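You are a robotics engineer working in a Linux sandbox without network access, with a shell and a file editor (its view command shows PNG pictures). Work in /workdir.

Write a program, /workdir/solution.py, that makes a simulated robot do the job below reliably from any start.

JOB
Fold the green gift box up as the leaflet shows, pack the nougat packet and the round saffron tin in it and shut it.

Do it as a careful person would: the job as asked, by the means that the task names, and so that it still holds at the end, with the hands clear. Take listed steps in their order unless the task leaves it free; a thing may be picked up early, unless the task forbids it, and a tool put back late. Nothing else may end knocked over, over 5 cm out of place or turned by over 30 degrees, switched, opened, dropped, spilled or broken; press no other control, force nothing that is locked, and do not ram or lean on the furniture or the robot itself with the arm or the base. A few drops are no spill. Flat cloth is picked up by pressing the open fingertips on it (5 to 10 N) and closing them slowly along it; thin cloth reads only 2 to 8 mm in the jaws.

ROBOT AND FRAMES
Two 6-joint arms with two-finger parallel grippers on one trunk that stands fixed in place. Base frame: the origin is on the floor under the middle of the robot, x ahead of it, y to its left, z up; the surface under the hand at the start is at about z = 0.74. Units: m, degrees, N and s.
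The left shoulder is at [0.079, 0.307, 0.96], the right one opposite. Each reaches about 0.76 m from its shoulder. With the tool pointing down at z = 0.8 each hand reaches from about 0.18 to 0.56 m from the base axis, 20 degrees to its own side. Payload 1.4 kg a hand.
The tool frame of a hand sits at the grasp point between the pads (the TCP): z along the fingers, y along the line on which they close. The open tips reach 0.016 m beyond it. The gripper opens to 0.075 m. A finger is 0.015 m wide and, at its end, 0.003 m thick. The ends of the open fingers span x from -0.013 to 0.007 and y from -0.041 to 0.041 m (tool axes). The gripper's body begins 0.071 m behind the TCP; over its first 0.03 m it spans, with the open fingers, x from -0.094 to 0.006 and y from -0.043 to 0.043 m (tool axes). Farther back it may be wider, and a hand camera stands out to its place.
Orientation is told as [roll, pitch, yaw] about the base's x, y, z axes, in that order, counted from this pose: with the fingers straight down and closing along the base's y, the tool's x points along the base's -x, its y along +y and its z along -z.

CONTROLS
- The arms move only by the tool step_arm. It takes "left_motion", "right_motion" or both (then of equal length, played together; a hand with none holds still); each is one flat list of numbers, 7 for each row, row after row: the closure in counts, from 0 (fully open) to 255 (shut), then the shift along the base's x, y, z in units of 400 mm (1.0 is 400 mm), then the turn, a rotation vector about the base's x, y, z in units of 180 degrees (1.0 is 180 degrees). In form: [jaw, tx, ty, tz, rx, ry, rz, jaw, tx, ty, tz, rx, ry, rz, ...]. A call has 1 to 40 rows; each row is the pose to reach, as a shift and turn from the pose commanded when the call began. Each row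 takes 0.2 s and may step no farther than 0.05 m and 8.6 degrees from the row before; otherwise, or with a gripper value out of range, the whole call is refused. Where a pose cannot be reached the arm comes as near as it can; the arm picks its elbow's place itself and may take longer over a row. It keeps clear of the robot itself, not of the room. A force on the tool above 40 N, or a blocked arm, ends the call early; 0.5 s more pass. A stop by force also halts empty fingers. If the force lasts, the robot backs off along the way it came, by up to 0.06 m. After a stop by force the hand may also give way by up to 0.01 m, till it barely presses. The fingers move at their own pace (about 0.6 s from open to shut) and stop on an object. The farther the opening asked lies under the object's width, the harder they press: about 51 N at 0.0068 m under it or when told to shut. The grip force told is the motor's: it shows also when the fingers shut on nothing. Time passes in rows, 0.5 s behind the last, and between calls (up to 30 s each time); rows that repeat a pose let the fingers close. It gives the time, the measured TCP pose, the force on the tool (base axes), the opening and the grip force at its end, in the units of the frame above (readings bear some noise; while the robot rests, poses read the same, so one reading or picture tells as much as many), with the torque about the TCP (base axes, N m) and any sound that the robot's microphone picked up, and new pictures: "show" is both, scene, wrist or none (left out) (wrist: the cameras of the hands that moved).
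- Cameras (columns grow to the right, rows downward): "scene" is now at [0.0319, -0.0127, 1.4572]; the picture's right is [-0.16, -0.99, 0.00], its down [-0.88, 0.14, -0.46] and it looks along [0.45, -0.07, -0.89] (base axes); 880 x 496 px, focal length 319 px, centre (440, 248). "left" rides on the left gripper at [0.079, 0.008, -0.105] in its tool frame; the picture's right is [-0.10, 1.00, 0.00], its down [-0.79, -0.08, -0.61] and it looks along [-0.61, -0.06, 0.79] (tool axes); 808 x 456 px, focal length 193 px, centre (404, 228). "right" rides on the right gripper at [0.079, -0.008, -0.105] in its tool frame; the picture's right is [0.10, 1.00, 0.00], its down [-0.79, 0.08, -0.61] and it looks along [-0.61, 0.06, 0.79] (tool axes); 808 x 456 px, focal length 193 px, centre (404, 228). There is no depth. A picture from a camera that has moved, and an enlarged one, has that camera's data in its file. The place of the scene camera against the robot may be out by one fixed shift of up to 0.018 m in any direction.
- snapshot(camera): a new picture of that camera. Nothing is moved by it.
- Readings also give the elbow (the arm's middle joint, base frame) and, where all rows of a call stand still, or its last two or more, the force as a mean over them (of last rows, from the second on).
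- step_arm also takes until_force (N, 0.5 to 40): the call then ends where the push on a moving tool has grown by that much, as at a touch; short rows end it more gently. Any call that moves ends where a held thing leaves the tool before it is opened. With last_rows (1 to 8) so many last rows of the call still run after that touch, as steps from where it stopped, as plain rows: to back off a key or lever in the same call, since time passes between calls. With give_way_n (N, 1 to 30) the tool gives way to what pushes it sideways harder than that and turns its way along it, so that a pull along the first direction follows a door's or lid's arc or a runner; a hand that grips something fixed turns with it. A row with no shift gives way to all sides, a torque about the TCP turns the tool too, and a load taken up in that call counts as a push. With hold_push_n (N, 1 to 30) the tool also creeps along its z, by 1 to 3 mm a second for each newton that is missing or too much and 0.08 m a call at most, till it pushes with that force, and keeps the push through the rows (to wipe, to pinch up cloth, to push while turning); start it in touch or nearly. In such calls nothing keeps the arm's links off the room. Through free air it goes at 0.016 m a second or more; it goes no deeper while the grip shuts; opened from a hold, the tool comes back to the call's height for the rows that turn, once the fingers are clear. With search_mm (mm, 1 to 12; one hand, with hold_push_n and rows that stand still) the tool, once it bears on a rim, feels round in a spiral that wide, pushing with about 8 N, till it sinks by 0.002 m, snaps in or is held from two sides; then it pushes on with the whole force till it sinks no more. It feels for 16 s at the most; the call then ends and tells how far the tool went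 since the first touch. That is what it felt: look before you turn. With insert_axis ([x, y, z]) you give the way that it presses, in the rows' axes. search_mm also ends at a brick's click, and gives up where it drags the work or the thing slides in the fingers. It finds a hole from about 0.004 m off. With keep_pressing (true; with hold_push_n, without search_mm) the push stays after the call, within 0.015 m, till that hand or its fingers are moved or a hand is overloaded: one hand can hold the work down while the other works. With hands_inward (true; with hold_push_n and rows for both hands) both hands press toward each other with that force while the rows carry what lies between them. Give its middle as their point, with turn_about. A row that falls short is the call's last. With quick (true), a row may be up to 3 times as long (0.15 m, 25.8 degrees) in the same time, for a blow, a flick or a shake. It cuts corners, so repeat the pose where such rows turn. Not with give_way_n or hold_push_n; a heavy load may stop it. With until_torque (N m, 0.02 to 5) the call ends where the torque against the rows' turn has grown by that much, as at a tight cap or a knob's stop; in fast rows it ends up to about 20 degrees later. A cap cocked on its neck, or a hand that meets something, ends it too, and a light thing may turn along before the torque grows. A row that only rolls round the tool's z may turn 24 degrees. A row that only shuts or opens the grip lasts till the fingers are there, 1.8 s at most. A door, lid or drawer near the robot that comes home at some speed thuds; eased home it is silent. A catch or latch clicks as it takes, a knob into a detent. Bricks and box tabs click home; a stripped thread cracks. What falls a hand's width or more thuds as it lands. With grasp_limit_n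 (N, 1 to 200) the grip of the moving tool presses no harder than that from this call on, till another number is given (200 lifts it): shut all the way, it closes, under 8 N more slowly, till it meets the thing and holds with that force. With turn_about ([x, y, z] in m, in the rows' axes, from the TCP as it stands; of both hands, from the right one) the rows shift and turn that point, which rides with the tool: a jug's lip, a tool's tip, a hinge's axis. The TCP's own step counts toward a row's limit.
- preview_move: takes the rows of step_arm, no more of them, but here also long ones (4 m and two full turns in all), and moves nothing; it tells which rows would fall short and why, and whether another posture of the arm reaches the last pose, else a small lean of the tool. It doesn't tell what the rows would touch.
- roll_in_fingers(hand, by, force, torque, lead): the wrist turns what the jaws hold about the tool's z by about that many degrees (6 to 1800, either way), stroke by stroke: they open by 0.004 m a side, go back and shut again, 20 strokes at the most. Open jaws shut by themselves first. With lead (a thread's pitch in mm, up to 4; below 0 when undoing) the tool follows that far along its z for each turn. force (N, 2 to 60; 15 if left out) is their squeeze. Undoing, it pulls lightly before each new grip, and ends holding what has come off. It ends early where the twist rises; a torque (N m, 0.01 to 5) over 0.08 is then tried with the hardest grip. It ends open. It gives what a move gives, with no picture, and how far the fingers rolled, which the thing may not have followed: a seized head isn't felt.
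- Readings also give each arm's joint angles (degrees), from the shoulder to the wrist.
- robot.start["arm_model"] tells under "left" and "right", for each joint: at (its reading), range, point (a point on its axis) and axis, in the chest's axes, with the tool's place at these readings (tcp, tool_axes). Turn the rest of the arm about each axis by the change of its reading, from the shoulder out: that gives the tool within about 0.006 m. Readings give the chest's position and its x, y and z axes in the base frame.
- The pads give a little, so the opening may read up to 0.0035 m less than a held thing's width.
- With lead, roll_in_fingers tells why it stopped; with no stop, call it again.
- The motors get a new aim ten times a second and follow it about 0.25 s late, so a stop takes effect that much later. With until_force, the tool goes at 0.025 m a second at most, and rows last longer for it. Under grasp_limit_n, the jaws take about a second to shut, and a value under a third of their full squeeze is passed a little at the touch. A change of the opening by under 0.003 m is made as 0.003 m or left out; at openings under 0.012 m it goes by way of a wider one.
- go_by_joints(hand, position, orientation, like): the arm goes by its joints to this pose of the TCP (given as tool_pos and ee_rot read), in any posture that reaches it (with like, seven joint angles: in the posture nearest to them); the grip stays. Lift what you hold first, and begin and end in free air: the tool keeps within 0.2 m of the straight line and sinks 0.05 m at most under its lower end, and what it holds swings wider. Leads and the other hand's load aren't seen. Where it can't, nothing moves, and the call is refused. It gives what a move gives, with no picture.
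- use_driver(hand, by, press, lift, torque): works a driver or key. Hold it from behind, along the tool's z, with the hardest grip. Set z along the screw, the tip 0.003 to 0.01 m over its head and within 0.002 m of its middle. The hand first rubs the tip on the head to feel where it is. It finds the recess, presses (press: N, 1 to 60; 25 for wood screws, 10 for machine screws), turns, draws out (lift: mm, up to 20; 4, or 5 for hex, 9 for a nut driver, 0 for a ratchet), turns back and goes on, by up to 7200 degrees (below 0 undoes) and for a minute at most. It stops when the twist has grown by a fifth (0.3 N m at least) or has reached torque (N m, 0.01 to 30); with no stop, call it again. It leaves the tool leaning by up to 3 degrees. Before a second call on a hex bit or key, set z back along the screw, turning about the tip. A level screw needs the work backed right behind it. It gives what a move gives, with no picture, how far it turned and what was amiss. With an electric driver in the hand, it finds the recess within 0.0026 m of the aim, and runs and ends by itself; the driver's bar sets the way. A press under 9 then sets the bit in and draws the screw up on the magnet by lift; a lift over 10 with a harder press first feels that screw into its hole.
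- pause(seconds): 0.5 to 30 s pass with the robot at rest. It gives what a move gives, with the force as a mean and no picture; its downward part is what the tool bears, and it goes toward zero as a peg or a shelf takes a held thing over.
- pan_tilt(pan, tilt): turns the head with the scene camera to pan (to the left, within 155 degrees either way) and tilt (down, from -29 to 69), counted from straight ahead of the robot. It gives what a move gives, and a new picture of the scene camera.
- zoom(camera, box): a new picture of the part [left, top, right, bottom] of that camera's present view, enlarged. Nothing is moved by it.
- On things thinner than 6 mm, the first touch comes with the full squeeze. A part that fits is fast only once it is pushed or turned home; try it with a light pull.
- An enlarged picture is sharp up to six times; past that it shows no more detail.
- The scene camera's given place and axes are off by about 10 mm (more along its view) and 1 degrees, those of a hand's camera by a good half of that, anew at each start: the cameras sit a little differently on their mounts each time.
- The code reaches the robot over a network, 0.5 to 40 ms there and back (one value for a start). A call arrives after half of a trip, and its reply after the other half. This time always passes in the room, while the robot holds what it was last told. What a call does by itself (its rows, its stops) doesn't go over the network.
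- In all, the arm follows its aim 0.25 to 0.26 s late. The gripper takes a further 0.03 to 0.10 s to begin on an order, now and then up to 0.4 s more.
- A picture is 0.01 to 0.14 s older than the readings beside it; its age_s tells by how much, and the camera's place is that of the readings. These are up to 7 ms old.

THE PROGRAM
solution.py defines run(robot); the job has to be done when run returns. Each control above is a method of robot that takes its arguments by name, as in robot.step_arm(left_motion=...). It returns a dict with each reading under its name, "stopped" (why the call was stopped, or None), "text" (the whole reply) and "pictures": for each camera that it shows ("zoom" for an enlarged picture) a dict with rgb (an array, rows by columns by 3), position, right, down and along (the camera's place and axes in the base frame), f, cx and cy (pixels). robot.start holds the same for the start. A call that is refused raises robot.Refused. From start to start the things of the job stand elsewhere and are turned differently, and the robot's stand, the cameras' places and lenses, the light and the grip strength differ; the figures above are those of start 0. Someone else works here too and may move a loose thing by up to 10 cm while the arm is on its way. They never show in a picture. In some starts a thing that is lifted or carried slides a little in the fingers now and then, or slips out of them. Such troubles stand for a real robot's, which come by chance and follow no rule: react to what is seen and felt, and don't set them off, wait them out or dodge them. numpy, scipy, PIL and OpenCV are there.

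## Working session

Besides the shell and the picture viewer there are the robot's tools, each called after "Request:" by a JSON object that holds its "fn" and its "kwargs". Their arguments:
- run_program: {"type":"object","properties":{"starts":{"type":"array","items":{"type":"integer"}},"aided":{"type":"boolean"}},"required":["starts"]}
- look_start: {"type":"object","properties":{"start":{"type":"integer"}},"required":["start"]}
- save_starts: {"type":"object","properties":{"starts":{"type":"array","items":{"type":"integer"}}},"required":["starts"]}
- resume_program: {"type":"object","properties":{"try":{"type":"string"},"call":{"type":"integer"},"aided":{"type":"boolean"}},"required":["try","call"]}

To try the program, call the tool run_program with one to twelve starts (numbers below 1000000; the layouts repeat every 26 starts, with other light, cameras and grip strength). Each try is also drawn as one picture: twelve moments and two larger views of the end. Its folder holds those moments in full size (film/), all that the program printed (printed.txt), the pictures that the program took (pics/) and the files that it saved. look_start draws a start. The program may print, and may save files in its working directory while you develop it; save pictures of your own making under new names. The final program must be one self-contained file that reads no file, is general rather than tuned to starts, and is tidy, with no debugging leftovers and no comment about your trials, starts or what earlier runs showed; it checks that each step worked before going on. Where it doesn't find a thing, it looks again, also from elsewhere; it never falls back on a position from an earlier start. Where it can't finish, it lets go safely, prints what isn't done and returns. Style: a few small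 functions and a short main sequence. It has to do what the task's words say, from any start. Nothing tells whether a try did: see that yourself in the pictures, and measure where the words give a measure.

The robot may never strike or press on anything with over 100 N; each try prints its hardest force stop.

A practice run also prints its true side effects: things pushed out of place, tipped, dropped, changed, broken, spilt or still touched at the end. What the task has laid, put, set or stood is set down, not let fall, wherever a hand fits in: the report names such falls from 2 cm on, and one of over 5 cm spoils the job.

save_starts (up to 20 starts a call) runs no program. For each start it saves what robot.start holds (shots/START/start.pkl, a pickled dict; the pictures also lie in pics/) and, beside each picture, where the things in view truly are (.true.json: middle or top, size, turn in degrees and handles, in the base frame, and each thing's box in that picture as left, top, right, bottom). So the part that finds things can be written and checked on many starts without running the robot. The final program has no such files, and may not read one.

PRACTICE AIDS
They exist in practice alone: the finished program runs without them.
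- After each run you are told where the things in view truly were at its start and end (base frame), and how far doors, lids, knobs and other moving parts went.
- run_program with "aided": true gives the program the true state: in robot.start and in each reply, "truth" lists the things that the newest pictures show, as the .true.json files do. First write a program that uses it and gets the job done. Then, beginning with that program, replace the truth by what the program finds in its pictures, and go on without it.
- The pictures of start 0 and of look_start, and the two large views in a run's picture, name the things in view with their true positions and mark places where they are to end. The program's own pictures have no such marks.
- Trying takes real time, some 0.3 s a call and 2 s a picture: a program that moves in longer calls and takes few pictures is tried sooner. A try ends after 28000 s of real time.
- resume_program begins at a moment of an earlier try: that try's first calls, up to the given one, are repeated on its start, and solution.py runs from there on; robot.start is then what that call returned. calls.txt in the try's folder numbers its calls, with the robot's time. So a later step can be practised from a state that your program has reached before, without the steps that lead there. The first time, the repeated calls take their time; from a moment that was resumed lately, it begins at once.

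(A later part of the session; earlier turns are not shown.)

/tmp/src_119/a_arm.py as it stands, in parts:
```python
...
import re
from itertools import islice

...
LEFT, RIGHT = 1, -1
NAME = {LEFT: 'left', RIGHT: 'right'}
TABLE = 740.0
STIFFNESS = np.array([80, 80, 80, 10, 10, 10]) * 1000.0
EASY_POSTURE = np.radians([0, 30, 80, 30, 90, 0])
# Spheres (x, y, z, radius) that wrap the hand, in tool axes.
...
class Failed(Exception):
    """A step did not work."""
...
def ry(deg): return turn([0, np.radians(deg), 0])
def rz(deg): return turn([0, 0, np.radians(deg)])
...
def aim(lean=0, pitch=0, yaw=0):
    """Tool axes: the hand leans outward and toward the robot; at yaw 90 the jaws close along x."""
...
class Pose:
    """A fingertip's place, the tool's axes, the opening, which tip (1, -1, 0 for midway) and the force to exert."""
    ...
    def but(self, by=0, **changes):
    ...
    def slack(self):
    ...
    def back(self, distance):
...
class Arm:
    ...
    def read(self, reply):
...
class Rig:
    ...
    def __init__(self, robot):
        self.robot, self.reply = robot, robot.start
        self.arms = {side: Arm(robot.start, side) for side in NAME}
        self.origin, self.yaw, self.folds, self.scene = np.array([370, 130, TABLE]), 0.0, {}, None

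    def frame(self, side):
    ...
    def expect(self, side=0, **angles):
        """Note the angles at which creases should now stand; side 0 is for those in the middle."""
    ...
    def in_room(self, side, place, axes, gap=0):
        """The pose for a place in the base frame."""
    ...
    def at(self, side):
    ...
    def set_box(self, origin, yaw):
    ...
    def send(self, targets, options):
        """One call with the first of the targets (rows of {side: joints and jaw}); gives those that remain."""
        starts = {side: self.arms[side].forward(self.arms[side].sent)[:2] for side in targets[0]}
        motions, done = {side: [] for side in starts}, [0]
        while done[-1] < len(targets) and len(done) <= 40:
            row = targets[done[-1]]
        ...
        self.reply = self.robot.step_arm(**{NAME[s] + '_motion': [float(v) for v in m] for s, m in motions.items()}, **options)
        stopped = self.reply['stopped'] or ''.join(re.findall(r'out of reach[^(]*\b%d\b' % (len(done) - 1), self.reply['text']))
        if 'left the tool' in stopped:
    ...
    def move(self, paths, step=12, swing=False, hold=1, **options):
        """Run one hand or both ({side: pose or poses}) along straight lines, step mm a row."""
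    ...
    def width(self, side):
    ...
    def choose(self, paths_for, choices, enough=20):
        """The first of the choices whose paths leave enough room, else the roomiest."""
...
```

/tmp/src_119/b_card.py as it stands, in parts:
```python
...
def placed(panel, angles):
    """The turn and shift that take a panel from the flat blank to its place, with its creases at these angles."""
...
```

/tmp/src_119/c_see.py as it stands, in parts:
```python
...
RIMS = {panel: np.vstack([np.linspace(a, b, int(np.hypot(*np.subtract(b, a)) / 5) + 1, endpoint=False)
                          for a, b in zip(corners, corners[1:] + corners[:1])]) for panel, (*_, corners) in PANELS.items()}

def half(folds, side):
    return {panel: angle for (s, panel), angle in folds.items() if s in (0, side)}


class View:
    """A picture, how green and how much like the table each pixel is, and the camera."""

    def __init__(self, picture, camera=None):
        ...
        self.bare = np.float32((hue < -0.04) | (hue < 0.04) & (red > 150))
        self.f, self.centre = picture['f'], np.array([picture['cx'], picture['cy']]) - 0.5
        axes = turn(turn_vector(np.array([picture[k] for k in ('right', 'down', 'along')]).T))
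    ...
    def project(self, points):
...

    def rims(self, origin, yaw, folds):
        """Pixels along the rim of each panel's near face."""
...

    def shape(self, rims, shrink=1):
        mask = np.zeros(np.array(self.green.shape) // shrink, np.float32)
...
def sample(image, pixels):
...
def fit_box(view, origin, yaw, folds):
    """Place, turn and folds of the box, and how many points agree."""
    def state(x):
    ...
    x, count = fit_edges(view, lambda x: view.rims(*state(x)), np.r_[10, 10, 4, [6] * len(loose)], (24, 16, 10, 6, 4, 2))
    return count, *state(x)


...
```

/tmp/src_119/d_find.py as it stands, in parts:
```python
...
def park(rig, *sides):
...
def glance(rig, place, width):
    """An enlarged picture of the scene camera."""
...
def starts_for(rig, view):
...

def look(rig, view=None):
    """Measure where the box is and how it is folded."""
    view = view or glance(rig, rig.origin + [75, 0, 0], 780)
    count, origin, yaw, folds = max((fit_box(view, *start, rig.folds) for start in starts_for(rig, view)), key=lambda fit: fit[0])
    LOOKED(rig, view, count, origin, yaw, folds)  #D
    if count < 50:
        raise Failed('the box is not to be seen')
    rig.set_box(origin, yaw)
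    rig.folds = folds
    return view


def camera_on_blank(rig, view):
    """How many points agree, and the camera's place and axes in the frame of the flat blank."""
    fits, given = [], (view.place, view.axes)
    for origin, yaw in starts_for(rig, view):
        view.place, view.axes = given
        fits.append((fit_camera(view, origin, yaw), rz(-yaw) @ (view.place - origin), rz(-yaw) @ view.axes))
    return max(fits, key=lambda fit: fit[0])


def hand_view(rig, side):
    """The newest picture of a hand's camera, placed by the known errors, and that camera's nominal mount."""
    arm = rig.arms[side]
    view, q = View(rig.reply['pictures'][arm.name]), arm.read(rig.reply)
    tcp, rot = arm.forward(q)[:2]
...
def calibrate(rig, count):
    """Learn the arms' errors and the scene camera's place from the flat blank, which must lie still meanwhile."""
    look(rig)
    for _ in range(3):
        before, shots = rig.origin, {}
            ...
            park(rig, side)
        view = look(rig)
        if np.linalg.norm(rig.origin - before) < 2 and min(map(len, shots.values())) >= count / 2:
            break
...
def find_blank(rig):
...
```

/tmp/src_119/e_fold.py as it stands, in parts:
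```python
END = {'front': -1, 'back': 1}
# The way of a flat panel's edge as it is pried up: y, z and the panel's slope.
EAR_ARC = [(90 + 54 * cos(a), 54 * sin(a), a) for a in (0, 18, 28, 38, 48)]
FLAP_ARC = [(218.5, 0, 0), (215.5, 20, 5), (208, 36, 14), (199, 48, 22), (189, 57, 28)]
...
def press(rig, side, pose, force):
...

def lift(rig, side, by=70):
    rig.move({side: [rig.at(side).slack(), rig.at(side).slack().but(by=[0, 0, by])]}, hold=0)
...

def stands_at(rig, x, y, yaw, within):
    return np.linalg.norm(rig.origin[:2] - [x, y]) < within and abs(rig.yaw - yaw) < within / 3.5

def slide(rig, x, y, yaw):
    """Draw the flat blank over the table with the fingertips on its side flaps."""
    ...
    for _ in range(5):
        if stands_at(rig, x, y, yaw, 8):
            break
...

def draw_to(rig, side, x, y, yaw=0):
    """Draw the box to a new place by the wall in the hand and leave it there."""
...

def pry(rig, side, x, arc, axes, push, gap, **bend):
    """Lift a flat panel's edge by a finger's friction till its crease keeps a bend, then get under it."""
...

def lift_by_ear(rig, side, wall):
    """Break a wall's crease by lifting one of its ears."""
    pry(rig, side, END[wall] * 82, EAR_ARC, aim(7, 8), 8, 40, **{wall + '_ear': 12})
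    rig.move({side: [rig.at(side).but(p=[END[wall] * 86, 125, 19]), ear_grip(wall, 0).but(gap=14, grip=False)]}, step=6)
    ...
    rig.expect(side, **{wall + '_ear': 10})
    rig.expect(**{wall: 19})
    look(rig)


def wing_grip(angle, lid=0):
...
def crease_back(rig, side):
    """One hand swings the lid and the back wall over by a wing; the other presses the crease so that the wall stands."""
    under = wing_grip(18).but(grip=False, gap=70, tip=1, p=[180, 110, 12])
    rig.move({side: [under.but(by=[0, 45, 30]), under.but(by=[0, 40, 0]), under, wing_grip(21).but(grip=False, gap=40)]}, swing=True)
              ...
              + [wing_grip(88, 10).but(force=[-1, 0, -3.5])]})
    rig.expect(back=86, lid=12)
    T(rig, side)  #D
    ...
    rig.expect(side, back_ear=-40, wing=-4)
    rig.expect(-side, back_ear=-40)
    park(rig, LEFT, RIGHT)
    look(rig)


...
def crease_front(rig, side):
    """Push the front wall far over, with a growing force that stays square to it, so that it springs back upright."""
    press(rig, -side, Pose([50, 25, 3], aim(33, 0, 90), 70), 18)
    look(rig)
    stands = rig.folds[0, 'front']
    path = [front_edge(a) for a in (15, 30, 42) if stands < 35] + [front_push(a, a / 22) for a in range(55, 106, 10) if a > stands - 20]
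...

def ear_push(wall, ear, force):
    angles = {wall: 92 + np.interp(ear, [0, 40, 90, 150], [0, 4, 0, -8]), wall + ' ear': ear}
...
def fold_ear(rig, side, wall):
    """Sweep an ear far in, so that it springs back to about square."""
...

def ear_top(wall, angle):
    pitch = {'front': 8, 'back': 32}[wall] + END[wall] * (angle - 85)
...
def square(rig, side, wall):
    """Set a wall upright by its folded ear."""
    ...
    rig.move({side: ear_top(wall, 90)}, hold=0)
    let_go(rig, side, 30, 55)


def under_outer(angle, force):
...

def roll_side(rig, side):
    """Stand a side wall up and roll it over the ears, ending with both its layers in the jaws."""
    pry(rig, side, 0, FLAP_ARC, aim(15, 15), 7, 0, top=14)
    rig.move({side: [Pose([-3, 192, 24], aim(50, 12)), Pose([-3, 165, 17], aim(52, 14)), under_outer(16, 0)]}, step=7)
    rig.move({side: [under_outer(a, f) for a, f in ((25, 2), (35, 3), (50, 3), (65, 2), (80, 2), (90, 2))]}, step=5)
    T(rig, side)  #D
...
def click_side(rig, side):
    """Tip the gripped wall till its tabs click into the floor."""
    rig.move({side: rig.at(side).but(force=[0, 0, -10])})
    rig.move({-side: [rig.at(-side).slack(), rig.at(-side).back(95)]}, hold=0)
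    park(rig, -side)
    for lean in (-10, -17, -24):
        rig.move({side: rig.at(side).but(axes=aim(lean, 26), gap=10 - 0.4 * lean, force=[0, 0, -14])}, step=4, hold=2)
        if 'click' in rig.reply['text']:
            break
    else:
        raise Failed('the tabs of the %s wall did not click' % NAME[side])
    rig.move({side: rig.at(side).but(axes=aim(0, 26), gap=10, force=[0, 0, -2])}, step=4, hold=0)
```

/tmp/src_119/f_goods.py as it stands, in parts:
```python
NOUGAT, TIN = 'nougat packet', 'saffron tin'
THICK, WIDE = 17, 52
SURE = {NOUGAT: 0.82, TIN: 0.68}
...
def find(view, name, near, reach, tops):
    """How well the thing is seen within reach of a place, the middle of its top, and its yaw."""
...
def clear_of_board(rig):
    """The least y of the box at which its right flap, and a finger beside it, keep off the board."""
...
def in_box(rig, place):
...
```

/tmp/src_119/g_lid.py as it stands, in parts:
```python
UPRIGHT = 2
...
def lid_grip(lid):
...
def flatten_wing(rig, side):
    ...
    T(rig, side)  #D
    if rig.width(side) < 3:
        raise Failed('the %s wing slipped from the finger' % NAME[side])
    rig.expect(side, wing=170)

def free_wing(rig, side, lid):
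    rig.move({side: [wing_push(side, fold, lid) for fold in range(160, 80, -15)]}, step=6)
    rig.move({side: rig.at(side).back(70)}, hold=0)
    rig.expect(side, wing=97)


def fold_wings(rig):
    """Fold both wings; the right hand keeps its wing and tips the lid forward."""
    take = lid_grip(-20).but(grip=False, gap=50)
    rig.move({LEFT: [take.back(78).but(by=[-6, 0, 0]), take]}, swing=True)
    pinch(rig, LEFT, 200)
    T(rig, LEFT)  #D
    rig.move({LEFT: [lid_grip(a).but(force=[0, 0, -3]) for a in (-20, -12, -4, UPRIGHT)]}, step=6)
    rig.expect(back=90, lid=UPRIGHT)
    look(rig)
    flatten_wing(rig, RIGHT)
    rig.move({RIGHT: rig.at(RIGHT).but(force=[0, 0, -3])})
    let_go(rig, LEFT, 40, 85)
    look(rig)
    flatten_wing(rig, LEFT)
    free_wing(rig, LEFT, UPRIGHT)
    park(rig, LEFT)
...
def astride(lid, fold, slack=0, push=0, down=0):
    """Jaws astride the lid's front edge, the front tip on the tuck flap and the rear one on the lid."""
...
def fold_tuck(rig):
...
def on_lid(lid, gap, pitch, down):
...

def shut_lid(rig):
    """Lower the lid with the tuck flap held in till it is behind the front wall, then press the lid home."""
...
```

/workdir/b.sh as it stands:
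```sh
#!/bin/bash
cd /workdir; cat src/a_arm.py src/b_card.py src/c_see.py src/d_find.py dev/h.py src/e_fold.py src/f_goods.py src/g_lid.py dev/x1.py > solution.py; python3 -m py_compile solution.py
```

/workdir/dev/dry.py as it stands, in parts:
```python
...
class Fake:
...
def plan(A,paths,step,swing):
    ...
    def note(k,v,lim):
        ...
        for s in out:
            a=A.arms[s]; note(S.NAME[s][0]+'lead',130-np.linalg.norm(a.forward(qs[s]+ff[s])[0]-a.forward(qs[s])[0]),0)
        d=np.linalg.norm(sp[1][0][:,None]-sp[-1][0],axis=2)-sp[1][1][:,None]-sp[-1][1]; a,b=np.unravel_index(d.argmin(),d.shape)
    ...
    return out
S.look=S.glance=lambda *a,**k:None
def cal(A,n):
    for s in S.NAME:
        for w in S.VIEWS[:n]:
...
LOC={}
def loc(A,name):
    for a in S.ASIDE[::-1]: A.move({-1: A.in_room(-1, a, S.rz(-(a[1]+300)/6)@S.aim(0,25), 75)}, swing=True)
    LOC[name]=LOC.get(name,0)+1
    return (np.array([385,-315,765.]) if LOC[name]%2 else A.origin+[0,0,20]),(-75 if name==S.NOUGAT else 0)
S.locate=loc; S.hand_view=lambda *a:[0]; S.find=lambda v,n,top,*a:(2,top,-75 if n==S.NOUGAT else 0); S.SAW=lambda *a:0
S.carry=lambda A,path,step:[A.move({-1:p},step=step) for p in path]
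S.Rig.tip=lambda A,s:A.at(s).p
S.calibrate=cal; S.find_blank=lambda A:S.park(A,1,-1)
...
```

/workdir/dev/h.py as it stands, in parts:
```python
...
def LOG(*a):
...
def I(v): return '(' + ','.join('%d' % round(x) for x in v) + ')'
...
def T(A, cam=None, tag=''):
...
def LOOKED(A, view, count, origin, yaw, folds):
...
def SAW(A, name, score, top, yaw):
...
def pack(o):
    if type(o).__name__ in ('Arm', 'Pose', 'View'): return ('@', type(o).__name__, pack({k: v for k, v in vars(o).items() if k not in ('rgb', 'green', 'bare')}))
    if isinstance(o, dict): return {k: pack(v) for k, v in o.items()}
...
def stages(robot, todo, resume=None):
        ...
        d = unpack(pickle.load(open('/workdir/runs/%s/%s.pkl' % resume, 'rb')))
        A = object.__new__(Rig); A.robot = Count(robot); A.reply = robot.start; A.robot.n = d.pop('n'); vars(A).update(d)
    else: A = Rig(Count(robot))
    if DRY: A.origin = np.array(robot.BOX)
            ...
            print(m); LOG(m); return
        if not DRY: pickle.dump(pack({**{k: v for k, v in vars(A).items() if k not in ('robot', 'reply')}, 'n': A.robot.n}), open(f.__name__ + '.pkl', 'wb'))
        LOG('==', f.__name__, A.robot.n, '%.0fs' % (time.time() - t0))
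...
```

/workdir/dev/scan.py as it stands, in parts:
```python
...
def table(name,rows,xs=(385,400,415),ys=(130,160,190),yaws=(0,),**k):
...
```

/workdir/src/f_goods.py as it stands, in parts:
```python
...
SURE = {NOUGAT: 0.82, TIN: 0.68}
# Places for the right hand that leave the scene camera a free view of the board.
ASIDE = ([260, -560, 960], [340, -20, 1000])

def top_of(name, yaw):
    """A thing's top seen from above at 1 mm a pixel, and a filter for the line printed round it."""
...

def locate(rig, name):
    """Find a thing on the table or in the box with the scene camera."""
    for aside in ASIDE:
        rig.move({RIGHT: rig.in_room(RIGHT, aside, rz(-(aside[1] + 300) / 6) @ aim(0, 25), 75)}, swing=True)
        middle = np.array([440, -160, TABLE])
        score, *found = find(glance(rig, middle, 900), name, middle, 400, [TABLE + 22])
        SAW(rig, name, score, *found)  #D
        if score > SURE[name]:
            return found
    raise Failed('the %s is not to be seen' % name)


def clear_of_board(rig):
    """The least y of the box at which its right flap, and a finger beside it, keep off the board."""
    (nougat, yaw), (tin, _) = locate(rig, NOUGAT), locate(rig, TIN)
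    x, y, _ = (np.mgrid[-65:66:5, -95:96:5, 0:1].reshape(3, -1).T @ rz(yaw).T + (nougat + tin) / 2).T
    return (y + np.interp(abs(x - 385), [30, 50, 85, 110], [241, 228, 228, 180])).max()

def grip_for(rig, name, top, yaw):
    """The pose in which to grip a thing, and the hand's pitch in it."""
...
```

```bash
cd /workdir && python3 - <<'E'
def edit(p,*pairs):
    s=open(p).read()
    for a,b in pairs:
        if isinstance(a,tuple): i=s.index(a[0]); j=s.index(a[1],i) if a[1] else len(s); s=s[:i]+b+s[j:]
        else: assert s.count(a)==1,(p,a,s.count(a)); s=s.replace(a,b)
    open(p,'w').write(s)
open('dev/ed.py','w').write('''def edit(p,*pairs):
    s=open(p).read()
    for a,b in pairs:
        if isinstance(a,tuple): i=s.index(a[0]); j=s.index(a[1],i) if a[1] else len(s); s=s[:i]+b+s[j:]
        else: assert s.count(a)==1,(p,a,s.count(a)); s=s.replace(a,b)
    open(p,'w').write(s)
''')
edit('src/a_arm.py',
 ("from itertools import islice","from itertools import islice, product"),
 ("        self.origin, self.yaw, self.folds, self.scene = np.array([370, 130, TABLE]), 0.0, {}, None\n",
  "        self.origin, self.yaw, self.folds = np.array([370, 130, TABLE]), 0.0, {}\n        self.scene, self.view, self.berth, self.clicks, self.laid = None, None, None, 0, set()\n"),
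 ("        stopped = self.reply['stopped'] or","        self.clicks += self.reply['text'].count('click')\n        stopped = self.reply['stopped'] or"))
edit('src/c_see.py',
 ("\n\n\ndef half(","\n# Pale lines that show how a panel stands: its cut edges, or the front of the frame printed on the lid.\nLINES = {**RIMS, 'lid': np.linspace((217, 0), (217, 65), 40)}\n\n\ndef half("),
 ('"""A picture, how green and how much like the table each pixel is, and the camera."""','"""A picture, how much each pixel is like the card, the table or a pale line on the card, and the camera."""'),
 ("        self.f, self.centre =","        self.pale = cv2.morphologyEx(np.clip(-hue, -0.2, 0.05), cv2.MORPH_TOPHAT, np.ones((9, 9)))\n        self.f, self.centre ="),
 (("    def rims(","    def shape("),'''    def pixels(self, origin, yaw, folds, side, panel, points, depth=None):
        """Where points of a panel show: at a depth in the card, else on its near face."""
        frame, (rot, shift) = rz(yaw) @ np.diag([1.0, side, 1]), placed(panel, half(folds, side))
        rot, shift = frame @ rot, origin + frame @ shift
        depth = depth or 3 * ((self.place - shift) @ rot[:, 2] > 1.5)
        return self.project(shift + points @ rot[:, :2].T + depth * rot[:, 2])

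    def rims(self, origin, yaw, folds):
        return [self.pixels(origin, yaw, folds, side, panel, rim) for side in NAME for panel, rim in RIMS.items()]

'''),
 ('"""Place, turn and folds of the box, and how many points agree."""','"""How many points agree, and the place and turn of the box with about these folds."""'),
 ("    return count, *state(x)\n","    return count, *state(x)[:2]\n"))
edit('src/d_find.py',
 (("def look(","def camera_on_blank"),'''def look(rig, view=None):
    """Measure where the box is."""
    rig.view = view or glance(rig, rig.origin + [75, 0, 0], 780)
    count, origin, yaw = max((fit_box(rig.view, *start, rig.folds) for start in starts_for(rig, rig.view)), key=lambda fit: fit[0])
    LOOKED(rig, rig.view, count, origin, yaw, rig.folds)  #D
    if count < 50:
        raise Failed('the box is not to be seen')
    rig.set_box(origin, yaw)


def measure(rig, side, **ranges):
    """Note the angles of these creases that best explain the last look, and give the first."""
    def score(angles):
        rig.expect(side, **dict(zip(ranges, angles)))
        box = rig.origin, rig.yaw, rig.folds
        lines = [view.pixels(*box, s, panel, LINES[panel], 1) for s in ([side] if side else NAME) for panel in panels]
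        return (view.shape(view.rims(*box)) * seen).sum() + 300 * sample(view.pale, np.vstack(lines)).sum()
    view, seen, panels = rig.view, rig.view.green - rig.view.bare, [name.replace('_', ' ') for name in ranges]
    best = max(product(*ranges.values()), key=score)
    rig.expect(side, **dict(zip(ranges, best)))
    LOG('  measured', side, dict(zip(ranges, best)), [LAST.get((side, p)) for p in panels])  #D
    return best[0]


'''),
 ("        view = look(rig)\n","        look(rig)\n"),
 ("camera_on_blank(rig, view)\n    fit_arms","camera_on_blank(rig, rig.view)\n    fit_arms"))
edit('src/e_fold.py',
 (("def lift(","def slide("),'''def hold_down(rig, side, pose, force):
    before = rig.origin
    press(rig, side, pose, force)
    look(rig)
    if np.linalg.norm(rig.origin - before) > 10:
        raise Failed('the box has moved')


def check_grip(rig, side, least=1):
    if rig.width(side) < least:
        raise Failed('the %s hand has no hold of the card' % NAME[side])


def pinch(rig, side, force):
    rig.move({side: rig.at(side).but(grip=True, gap=3)}, hold=5, grasp_limit_n=force)
    check_grip(rig, side)


def let_go(rig, side, gap, back):
    rig.move({side: rig.at(side).slack().but(grip=False, gap=gap)}, hold=3)
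    rig.move({side: rig.at(side).back(back)}, hold=0, grasp_limit_n=200)


def withdraw(rig):
    """Let go, with the hand that presses hardest last, park both hands and look at the box."""
    for side in sorted(NAME, key=lambda s: -rig.at(s).force[2]):
        pose = rig.at(side)
        if pose.p[2] < 160:
            with contextlib.suppress(Failed):
                let_go(rig, side, min(75, rig.width(side) + 28) if pose.grip else pose.gap, 70)
            with contextlib.suppress(Failed):
                rig.move({side: rig.at(side).but(by=[0, 10, 40])}, hold=0)
    park(rig, LEFT, RIGHT)
    look(rig)


def stands_at(rig, x, y, yaw, within):
    return np.linalg.norm(rig.origin[:2] - [x, y]) < within and abs(rig.yaw - yaw) < within / 3.5


'''),
 ("def slide(rig, x, y, yaw):","def slide(rig, x, y, yaw, within):"),
 ("stands_at(rig, x, y, yaw, 8)","stands_at(rig, x, y, yaw, within)"),
 (("def draw_to(","def pry("),'''def shift(rig, x, y, yaw, within=7):
    """Bring the box to a place by its front wall."""
    take = Pose([-56.5, 35, 42], aim(8, 0, 90), 45)
    for _ in range(3):
        if stands_at(rig, x, y, yaw, within):
            break
        rig.move({LEFT: [take.back(55), take]}, swing=True)
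        pinch(rig, LEFT, 7)
        held = rig.at(LEFT)
        rig.set_box([x, y, TABLE], yaw)
        rig.move({LEFT: held}, hold=2, grasp_limit_n=25)
        withdraw(rig)


def draw_near(rig, yaw):
    """Bring the box where both hands reach its back wall."""
    shift(rig, 408 - rig.berth[1] / 5, rig.berth[1], yaw)


'''),
 (("def lift_by_ear(","    pry(rig, side, END"),'''def bend_wall(rig, wall):
    """Break a wall's crease by lifting one of its ears, and press that ear flat again."""
    side = END[wall]
    if wall == 'front':
        slide(rig, *rig.berth, 1.5, 11)
    else:
        draw_near(rig, -2)
    hold_down(rig, -side, Pose([5 + 5 * side, 50, 3], aim(28, 2, 90), 58), 20)
'''),
 ("    rig.expect(**{wall: 19})\n    look(rig)\n",'''    rig.expect(**{wall: 14})


def wall_angle(rig, wall):
    if wall == 'front':
        return measure(rig, 0, front=range(0, 111, 2))
    return measure(rig, 0, back=range(0, 106, 3), lid=range(-30, 16, 5))


def is_bent(rig, wall):
    return wall_angle(rig, wall) > 7


def is_upright(rig, wall):
    return wall_angle(rig, wall) > 86


def crease_wall(rig, wall):
    {'front': crease_front, 'back': crease_back}[wall](rig, RIGHT)
'''),
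 (("    under = wing_grip(18)","    rig.expect(back=86"),'''    draw_near(rig, -2)
    hold_down(rig, -side, Pose([-8, 40, 3], aim(0, 20, 90)), 20)
    stands, under = max(21, rig.folds[0, 'back']), wing_grip(18).but(grip=False, gap=70, tip=1, p=[180, 110, 12])
    take = wing_grip(stands).but(grip=False, gap=40 if stands < 30 else 70)
    approach = [under.but(by=[0, 45, 30]), under.but(by=[0, 40, 0]), under] if stands < 30 else [take.back(60)]
    rig.move({side: approach + [take]}, swing=True)
    pinch(rig, side, 200)
    rig.move({side: [wing_grip(a, (a - 20) / 5).but(force=ry(-a) @ [0, 0, a / 60]) for a in range(25, 81, 5) if a > stands]
              + [wing_grip(88, 10).but(force=[-1, 0, -3.5])]})
    check_grip(rig, side)
'''),
 ("    rig.expect(-side, back_ear=-40)\n    park(rig, LEFT, RIGHT)\n    look(rig)\n","    rig.expect(-side, back_ear=-40)\n"),
 ("    press(rig, -side, Pose([50, 25, 3], aim(33, 0, 90), 70), 18)\n    look(rig)\n","    slide(rig, *rig.berth, 1.5, 16)\n    hold_down(rig, -side, Pose([50, 25, 3], aim(33, 0, 90), 70), 18)\n"),
 (("    rig.move({side: rig.at(side).back(70)}, hold=0)\n    rig.expect(front=92)","def ear_push"),'''    rig.expect(front=93)
    for s in NAME:
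        rig.expect(s, front_ear=-42)


'''),
 (("    rig.move({side: rig.at(side).back(70)}, hold=0)\n    look(rig)\n\n\ndef ear_top","def ear_top"),'''    rig.move({side: rig.at(side).back(70)}, hold=0)
    rig.expect(**{wall: 80})


def fold_ears(rig, side):
    draw_near(rig, 1.5)
    hold_down(rig, -side, ON_FLOOR, 16)
    for wall in ('back', 'front'):
        if rig.folds[side, wall + ' ear'] < 65:
            fold_ear(rig, side, wall)


def ears_are_in(rig, side):
    for wall in END:
        wall_angle(rig, wall)
    return min([measure(rig, side, **{wall + '_ear': range(-50, 101, 3)}) for wall in END]) >= 65


'''),
 ("    let_go(rig, side, 30, 55)\n","    let_go(rig, side, 30, 55)\n    rig.expect(**{wall: 86})\n"),
 (("    pry(rig, side, 0, FLAP_ARC","    rig.move({side: [under_outer(a, f)"),'''    if lies_flat(rig, side):
        pry(rig, side, 0, FLAP_ARC, aim(15, 15), 7, 0, outer=0, top=14, inner=0)
        rig.move({side: [Pose([-3, 192, 24], aim(50, 12)), Pose([-3, 165, 17], aim(52, 14)), under_outer(16, 0)]}, step=7)
    else:
        rig.move({side: [under_outer(16, 0).but(by=[0, 80, 10]), under_outer(16, 0)]}, swing=True)
'''),
 ("def roll_side(",'''def lies_flat(rig, side):
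    """Whether the last look shows a side flap's far end on the table."""
    spots = rig.view.pixels(rig.origin, rig.yaw, {}, side, 'inner', np.linspace((-45, 208), (-15, 208), 7))
    return sample(rig.view.bare, spots).mean() < 0.5


def roll_side('''),
 (("    rig.move({-side: [rig.at(-side).slack(), rig.at(-side).back(95)]}",None),'''    rig.move({-side: [rig.at(-side).slack(), rig.at(-side).back(95)]}, hold=0)
    park(rig, -side)
    for lean in (-10, -17, -24):
        if not has_clicked(rig, side):
            rig.move({side: rig.at(side).but(axes=aim(lean, 26), gap=10 - 0.4 * lean, force=[0, 0, -14])}, step=4, hold=2)
    rig.move({side: rig.at(side).but(axes=aim(0, 26), gap=10, force=[0, 0, -2])}, step=4, hold=0)


def make_side(rig, side):
    if side == RIGHT:
        draw_near(rig, 1.5)
    else:
        shift(rig, *MIDDLE)
    hold_down(rig, -side, ON_FLOOR, 17)
    if side == RIGHT and lies_flat(rig, side):
        square(rig, side, 'back')
        square(rig, side, 'front')
        park(rig, side)
        look(rig)
    rig.clicks = 0
    roll_side(rig, side)
    click_side(rig, side)
    rig.expect(front=89, back=89)


def has_clicked(rig, side):
    return rig.clicks >= 2 and rig.folds.get((side, 'outer')) == 90
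'''),
 ("# The way of a flat panel","ON_FLOOR = Pose([3, 35, 3], aim(33, 2, 90), 50)\n# Where the box stands, and its yaw, once its right side is up.\nMIDDLE = (389, 92, 1)\n# The way of a flat panel"))
edit('src/f_goods.py',
 (("# Places for the right hand","def top_of"),'''# Each thing's place across the box, toward the right, and the force of its grip.
ACROSS, SQUEEZE = {NOUGAT: -33, TIN: 28}, {NOUGAT: 4, TIN: 8}
# Places for the right hand, and the camera that looks for a thing meanwhile.
LOOKOUTS = (([260, -560, 960], 'scene'), ([340, -20, 1000], 'scene'), ([400, -260, 900], 'wrist'), ([340, 0, 960], 'wrist'))


'''),
 (("def locate(","def clear_of_board"),'''def locate(rig, name):
    """The middle of a thing's top and its yaw, on the table or in the box."""
    middle = np.array([440, -160, TABLE])
    for place, camera in LOOKOUTS:
        rig.move({RIGHT: rig.in_room(RIGHT, place, rz(-(place[1] + 300) / 6) @ aim(0, 25), 75)}, swing=True)
        if camera == 'wrist':
            rig.move({RIGHT: rig.at(RIGHT)}, show='wrist')
        view = hand_view(rig, RIGHT)[0] if camera == 'wrist' else glance(rig, middle, 900)
        score, *found = find(view, name, middle, 400, [TABLE + 22])
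        SAW(rig, name, score, *found)  #D
        if score > SURE[name]:
            return found
    raise Failed('the %s is not to be seen' % name)


'''),
 (("def grip_for",None),'''def in_box(rig, place, low=(-56, -90), high=(56, 90)):
    spot = (rz(-rig.yaw) @ (place - rig.origin))[:2]
    return (spot > low).all() and (spot < high).all()


def grip_for(rig, name, top, yaw):
    """The pose in which to grip a thing, and the hand's pitch in it."""
    def take(pitch, turned):
        return rig.in_room(RIGHT, top - [0, 0, THICK - 4], rz(-turned) @ aim(0, pitch), WIDE + 9 if in_box(rig, top) else 75)
    turns = [yaw, yaw - np.copysign(180, yaw)] if name == NOUGAT else [0, 40, -40, 80]
    choice = rig.choose(lambda c: {RIGHT: [take(*c), take(*c).but(by=[0, 0, 80])]}, list(product((20, 28, 10, 36, 2), turns)))
    return take(*choice), choice[0]


def pick(rig, name):
    """Grip a thing where the hand's camera has last seen it; gives the hand's pitch."""
    top, yaw = locate(rig, name)
    for _ in range(4):
        above = grip_for(rig, name, top, yaw)[0].but(by=[0, 0, 70 if in_box(rig, top) else 45])
        rig.move({RIGHT: [above.but(by=[0, 0, 35]), above]}, swing=True, hold=2, show='wrist')
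        aimed, (score, top, yaw) = top, find(hand_view(rig, RIGHT)[0], name, top, 170, [TABLE + THICK, TABLE + THICK + 8])
        SAW(rig, name, score, top, yaw)  #D
        if score < SURE[name]:
            top, yaw = locate(rig, name)
            continue
        take, pitch = grip_for(rig, name, top, yaw)
        if np.linalg.norm(top - aimed) < 14 and np.trace(take.axes.T @ above.axes) > 2.97:
            rig.move({RIGHT: [take.but(by=[0, 0, 25]), take]})
            rig.move({RIGHT: take.but(gap=WIDE - 4, grip=True)}, hold=8, grasp_limit_n=SQUEEZE[name])
            T(rig, RIGHT)  #D
            return pitch
    raise Failed('the hand has lost sight of the %s' % name)


def is_loaded(rig):
    return abs(rig.width(RIGHT) - WIDE) < 8


def pack_in(rig, name):
    """Carry a thing low to the box, and lay it on the floor against the back wall, clear of the tuck flap's way."""
    shift(rig, *MIDDLE, 12)
    rig.laid.discard(name)
    pitch, held = pick(rig, name), rig.at(RIGHT)
    put = held.but(p=[3, ACROSS[name], 7], axes=aim(0, max(pitch, 20)))
    path = [held.but(by=[0, 0, 35]), put.but(p=[-10, 165, 48]), put.but(p=[-10, 150, 85]), put.but(by=[-8, 0, 78])]
    path = path[3:] if abs(held.p[1]) < 90 and abs(held.p[0]) < 56 else path
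    try:
        for pose in path + [put.but(by=[0, 0, 25]), put.but(by=[9, 0, 9]), put.but(by=[9, 0, 0], force=[0, 0, -1.5])]:
            if not is_loaded(rig):
                raise Failed('the hand does not hold the ' + name)
            rig.move({RIGHT: pose}, step=14)
            T(rig, RIGHT)  #D
        rig.laid.add(name)
    finally:
        if is_loaded(rig) and name not in rig.laid:
            rig.move({RIGHT: [rig.at(RIGHT).but(p=[*rig.at(RIGHT).p[:2], 90]), held.but(p=[*held.p[:2], 90]), held]})
        let_go(rig, RIGHT, WIDE + 8, 60)
        T(rig, RIGHT)  #D


def is_packed(rig, name):
    return name in rig.laid and in_box(rig, locate(rig, name)[0], (-1 if name == NOUGAT else -15, -44), (32, 44))
'''))
edit('src/g_lid.py',
 ("    if rig.width(side) < 3:\n        raise Failed('the %s wing slipped from the finger' % NAME[side])\n","    check_grip(rig, side, 3)\n"),
 (("    take = lid_grip(-20)","    rig.expect(back=90, lid=UPRIGHT)"),'''    stands = measure(rig, 0, lid=range(-30, 41, 2))
    take = lid_grip(stands).but(grip=False, gap=50)
    rig.move({LEFT: [take.back(78).but(by=[-6, 0, 0]), take]}, swing=True)
    pinch(rig, LEFT, 5)
    T(rig, LEFT)  #D
    rig.move({LEFT: [lid_grip(a) for a in np.linspace(stands, UPRIGHT, 4)]}, step=6, grasp_limit_n=12)
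    rig.move({LEFT: rig.at(LEFT).but(force=[0, 0, -3])}, hold=3, grasp_limit_n=200)
'''),
 (("def shut_lid(",None),'''def retake_tuck(rig, lid):
    start = astride(lid, 50, 15)
    rig.move({LEFT: [start.but(by=[0, 0, 55]), start]}, swing=True)
    rig.move({LEFT: [astride(lid, 75, 6), astride(lid, 100, 3), astride(lid, 116, down=2)]}, step=6, hold=3)


def shut_lid(rig):
    """Lower the lid with the tuck flap held in till it is behind the front wall, then press the lid home."""
    if (0, 'tuck') not in rig.folds:
        shift(rig, *MIDDLE, 12)
        fold_wings(rig)
        fold_tuck(rig)
        free_wing(rig, RIGHT, 35)
    elif rig.folds[0, 'lid'] < 76:
        retake_tuck(rig, rig.folds[0, 'lid'])
    else:
        rig.move({LEFT: on_lid(76, 70, 15, 0).but(by=[0, 0, 20])}, swing=True)
    if rig.folds[0, 'lid'] < 76:
        rig.move({LEFT: [astride(lid, 116, down=lid / 19) for lid in (42, 50, 57, 64, 70) if lid > rig.folds[0, 'lid'] - 7]}, step=6)
        T(rig, LEFT)  #D
        rig.move({LEFT: [on_lid(72, 48, 32, 5), on_lid(76, 66, 20, 6)]}, step=6)
        T(rig, LEFT)  #D
    rig.move({LEFT: [on_lid(lid, 70, 15, force) for lid, force in ((83, 7), (90, 9), (90, 16))]}, step=6, hold=4)
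    T(rig, LEFT)  #D
    rig.move({LEFT: [rig.at(LEFT).slack(), rig.at(LEFT).slack().but(by=[0, 0, 50])]}, step=5)
    rig.expect(lid=91, tuck=89)
    for side in NAME:
        rig.expect(side, wing=98)


def is_shut(rig):
    return measure(rig, 0, lid=range(-30, 97)) >= 88
'''))
open('src/h_main.py','w').write('''

def prepare(rig):
    """Find the blank, draw it where both hands reach it and its flaps lie clear, and calibrate the arms on it."""
    find_blank(rig)
    calibrate(rig, 3)
    rig.berth = min(410, rig.origin[0] + 108), max(130, clear_of_board(rig))
    LOG('berth', I(rig.berth))  #D
    park(rig, RIGHT)
    slide(rig, *rig.berth, 1.5, 8)
    calibrate(rig, 13)
    look(rig)


def until(rig, done, step, *args):
    """Repeat a step till, with the hands withdrawn, its check passes."""
    for _ in range(TRIES):
        try:
            step(rig, *args)
        except Failed as trouble:
            print(trouble)
            LOG('TROUBLE', str(trouble)[:110], ['%s:%d' % (f.name, f.lineno) for f in traceback.extract_tb(trouble.__traceback__)][1:-1])  #D
        withdraw(rig)
        if done(rig, *args):
            return
        LOG('RETRY', step.__name__, *args)  #D
    raise Failed('it failed %d times' % TRIES)
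''')
edit('src/a_arm.py',("TABLE = 740.0\n","TABLE = 740.0\nTRIES = 4\n"))
open('dev/x1.py','w').write('''def st(name, *a):
    def f(A): until(A, *a)
    f.__name__ = name; return f
ALL = [prepare, st('bendf', is_bent, bend_wall, 'front'), st('front', is_upright, crease_wall, 'front'), st('bendb', is_bent, bend_wall, 'back'),
       st('back', is_upright, crease_wall, 'back'), st('earsl', ears_are_in, fold_ears, LEFT), st('earsr', ears_are_in, fold_ears, RIGHT),
       st('right', has_clicked, make_side, RIGHT), st('left', has_clicked, make_side, LEFT), st('nougat', is_packed, pack_in, NOUGAT),
       st('tin', is_packed, pack_in, TIN), st('shut', is_shut, shut_lid)]
def run(robot):
    if DRY: return stages(robot, ALL)
    stages(robot, ALL)
''')
edit('b.sh',("src/g_lid.py","src/g_lid.py src/h_main.py"))
edit('dev/h.py',("('rgb', 'green', 'bare')","('rgb', 'green', 'bare', 'pale')"),("if k not in ('robot', 'reply')}","if k not in ('robot', 'reply', 'view')}"),
 ("vars(A).update(d)\n","vars(A).update(d); look(A)\n"))
edit('dev/dry.py',("S.look=S.glance=lambda *a,**k:None","S.look=S.glance=lambda *a,**k:None\nS.measure=lambda A,s,**r:A.folds.get((s,list(r)[0].replace('_',' ')),0)\nS.lies_flat=lambda *a:True; S.clear_of_board=lambda A:A.robot.BOX[1]; S.is_loaded=lambda A:True; S.is_packed=lambda *a:True; S.has_clicked=lambda *a:sys._getframe(1).f_code.co_name=='until'"),
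 (("def loc(","S.locate"),"def loc(A,name):\n    for a,c in S.LOOKOUTS[::-1]: A.move({-1: A.in_room(-1, a, S.rz(-(a[1]+300)/6)@S.aim(0,25), 75)}, swing=True)\n    return np.array([385,-315,765.]),(-75 if name==S.NOUGAT else 0)\n"),
 ("S.carry=lambda A,path,step:[A.move({-1:p},step=step) for p in path]\n",""),
 ("note(S.NAME[s][0]+'lead',130-","note(S.NAME[s][0]+'lead',230-"))
E
./b.sh; python3 dev/dry.py 345,130 345,195 2>&1
```

```text
[345.0, 130.0, 740.0]
Traceback (most recent call last):
  File "/workdir/dev/dry.py", line 54, in <module>
    with contextlib.redirect_stdout(io.StringIO()): S.run(Fake(b))
                                                    ~~~~~^^^^^^^^^
  File "/workdir/solution.py", line 1348, in run
    if DRY: return stages(robot, ALL)
                   ~~~~~~^^^^^^^^^^^^
  File "/workdir/solution.py", line 667, in stages
    try: f(A)
         ~^^^
  File "/workdir/solution.py", line 1319, in prepare
    rig.berth = min(410, rig.origin[0] + 108), max(130, clear_of_board(rig))
                                                        ~~~~~~~~~~~~~~^^^^^
  File "/workdir/dev/dry.py", line 36, in <lambda>
    S.lies_flat=lambda *a:True; S.clear_of_board=lambda A:A.robot.BOX[1]; S.is_loaded=lambda A:True; S.is_packed=lambda *a:True; S.has_clicked=lambda *a:sys._getframe(1).f_code.co_name=='until'
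                                                          ~~~~~~~~~~~^^^
TypeError: 'function' object is not subscriptable
```

```bash
cd /workdir; ls; wc -l src/*.py dev/*.py; cat b.sh; cat dev/r.sh
```

```text
__pycache__
b.sh
dev
pics
runs
shots
solution.py
src
start0
v.sh
   294 src/a_arm.py
    52 src/b_card.py
   123 src/c_see.py
   131 src/d_find.py
   396 src/e_fold.py
   119 src/f_goods.py
   123 src/g_lid.py
    27 src/h_main.py
    38 dev/c3.py
    18 dev/cal.py
    29 dev/cal2.py
    81 dev/col.py
    27 dev/col2.py
     8 dev/crop.py
    52 dev/design.py
    57 dev/dry.py
     9 dev/e1.py
    23 dev/e2.py
    23 dev/e3.py
    18 dev/e4.py
    24 dev/e5.py
    21 dev/e6.py
     6 dev/ed.py
    15 dev/fr.py
    15 dev/g.py
    74 dev/h.py
    41 dev/kin.py
    15 dev/lay.py
    28 dev/lib0.py
    88 dev/lib1.py
   150 dev/lib2.py
    13 dev/lk.py
    12 dev/m.py
   133 dev/s1.py
    83 dev/s1_old.py
   123 dev/s1_v2.py
    65 dev/s2.py
    91 dev/s3.py
    40 dev/scan.py
    10 dev/t1.py
    10 dev/t2.py
     7 dev/v1.py
    15 dev/v2.py
    13 dev/v3.py
    11 dev/v4.py
    34 dev/v5.py
    51 dev/vis0.py
    10 dev/x1.py
    49 dev/x1_click.py
    48 dev/x1_front.py
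    44 dev/x1_left.py
    42 dev/x1_main.py
    42 dev/x1_old.py
  3071 total
#!/bin/bash
cd /workdir; cat src/a_arm.py src/b_card.py src/c_see.py src/d_find.py dev/h.py src/e_fold.py src/f_goods.py src/g_lid.py src/h_main.py dev/x1.py > solution.py; python3 -m py_compile solution.py
#!/bin/bash
# r.sh FIRST LAST [run stage]: choose the stages that solution.py runs
cd /workdir
if [ -z "$3" ]; then R="stages(robot, ALL[$1:$2])"; else R="stages(robot, ALL[$1:$2], ('$3', '$4'))"; grep "^== $4 " runs/$3/log.txt; fi
sed -i "\$s/.*/    $R/" dev/x1.py && ./b.sh
```

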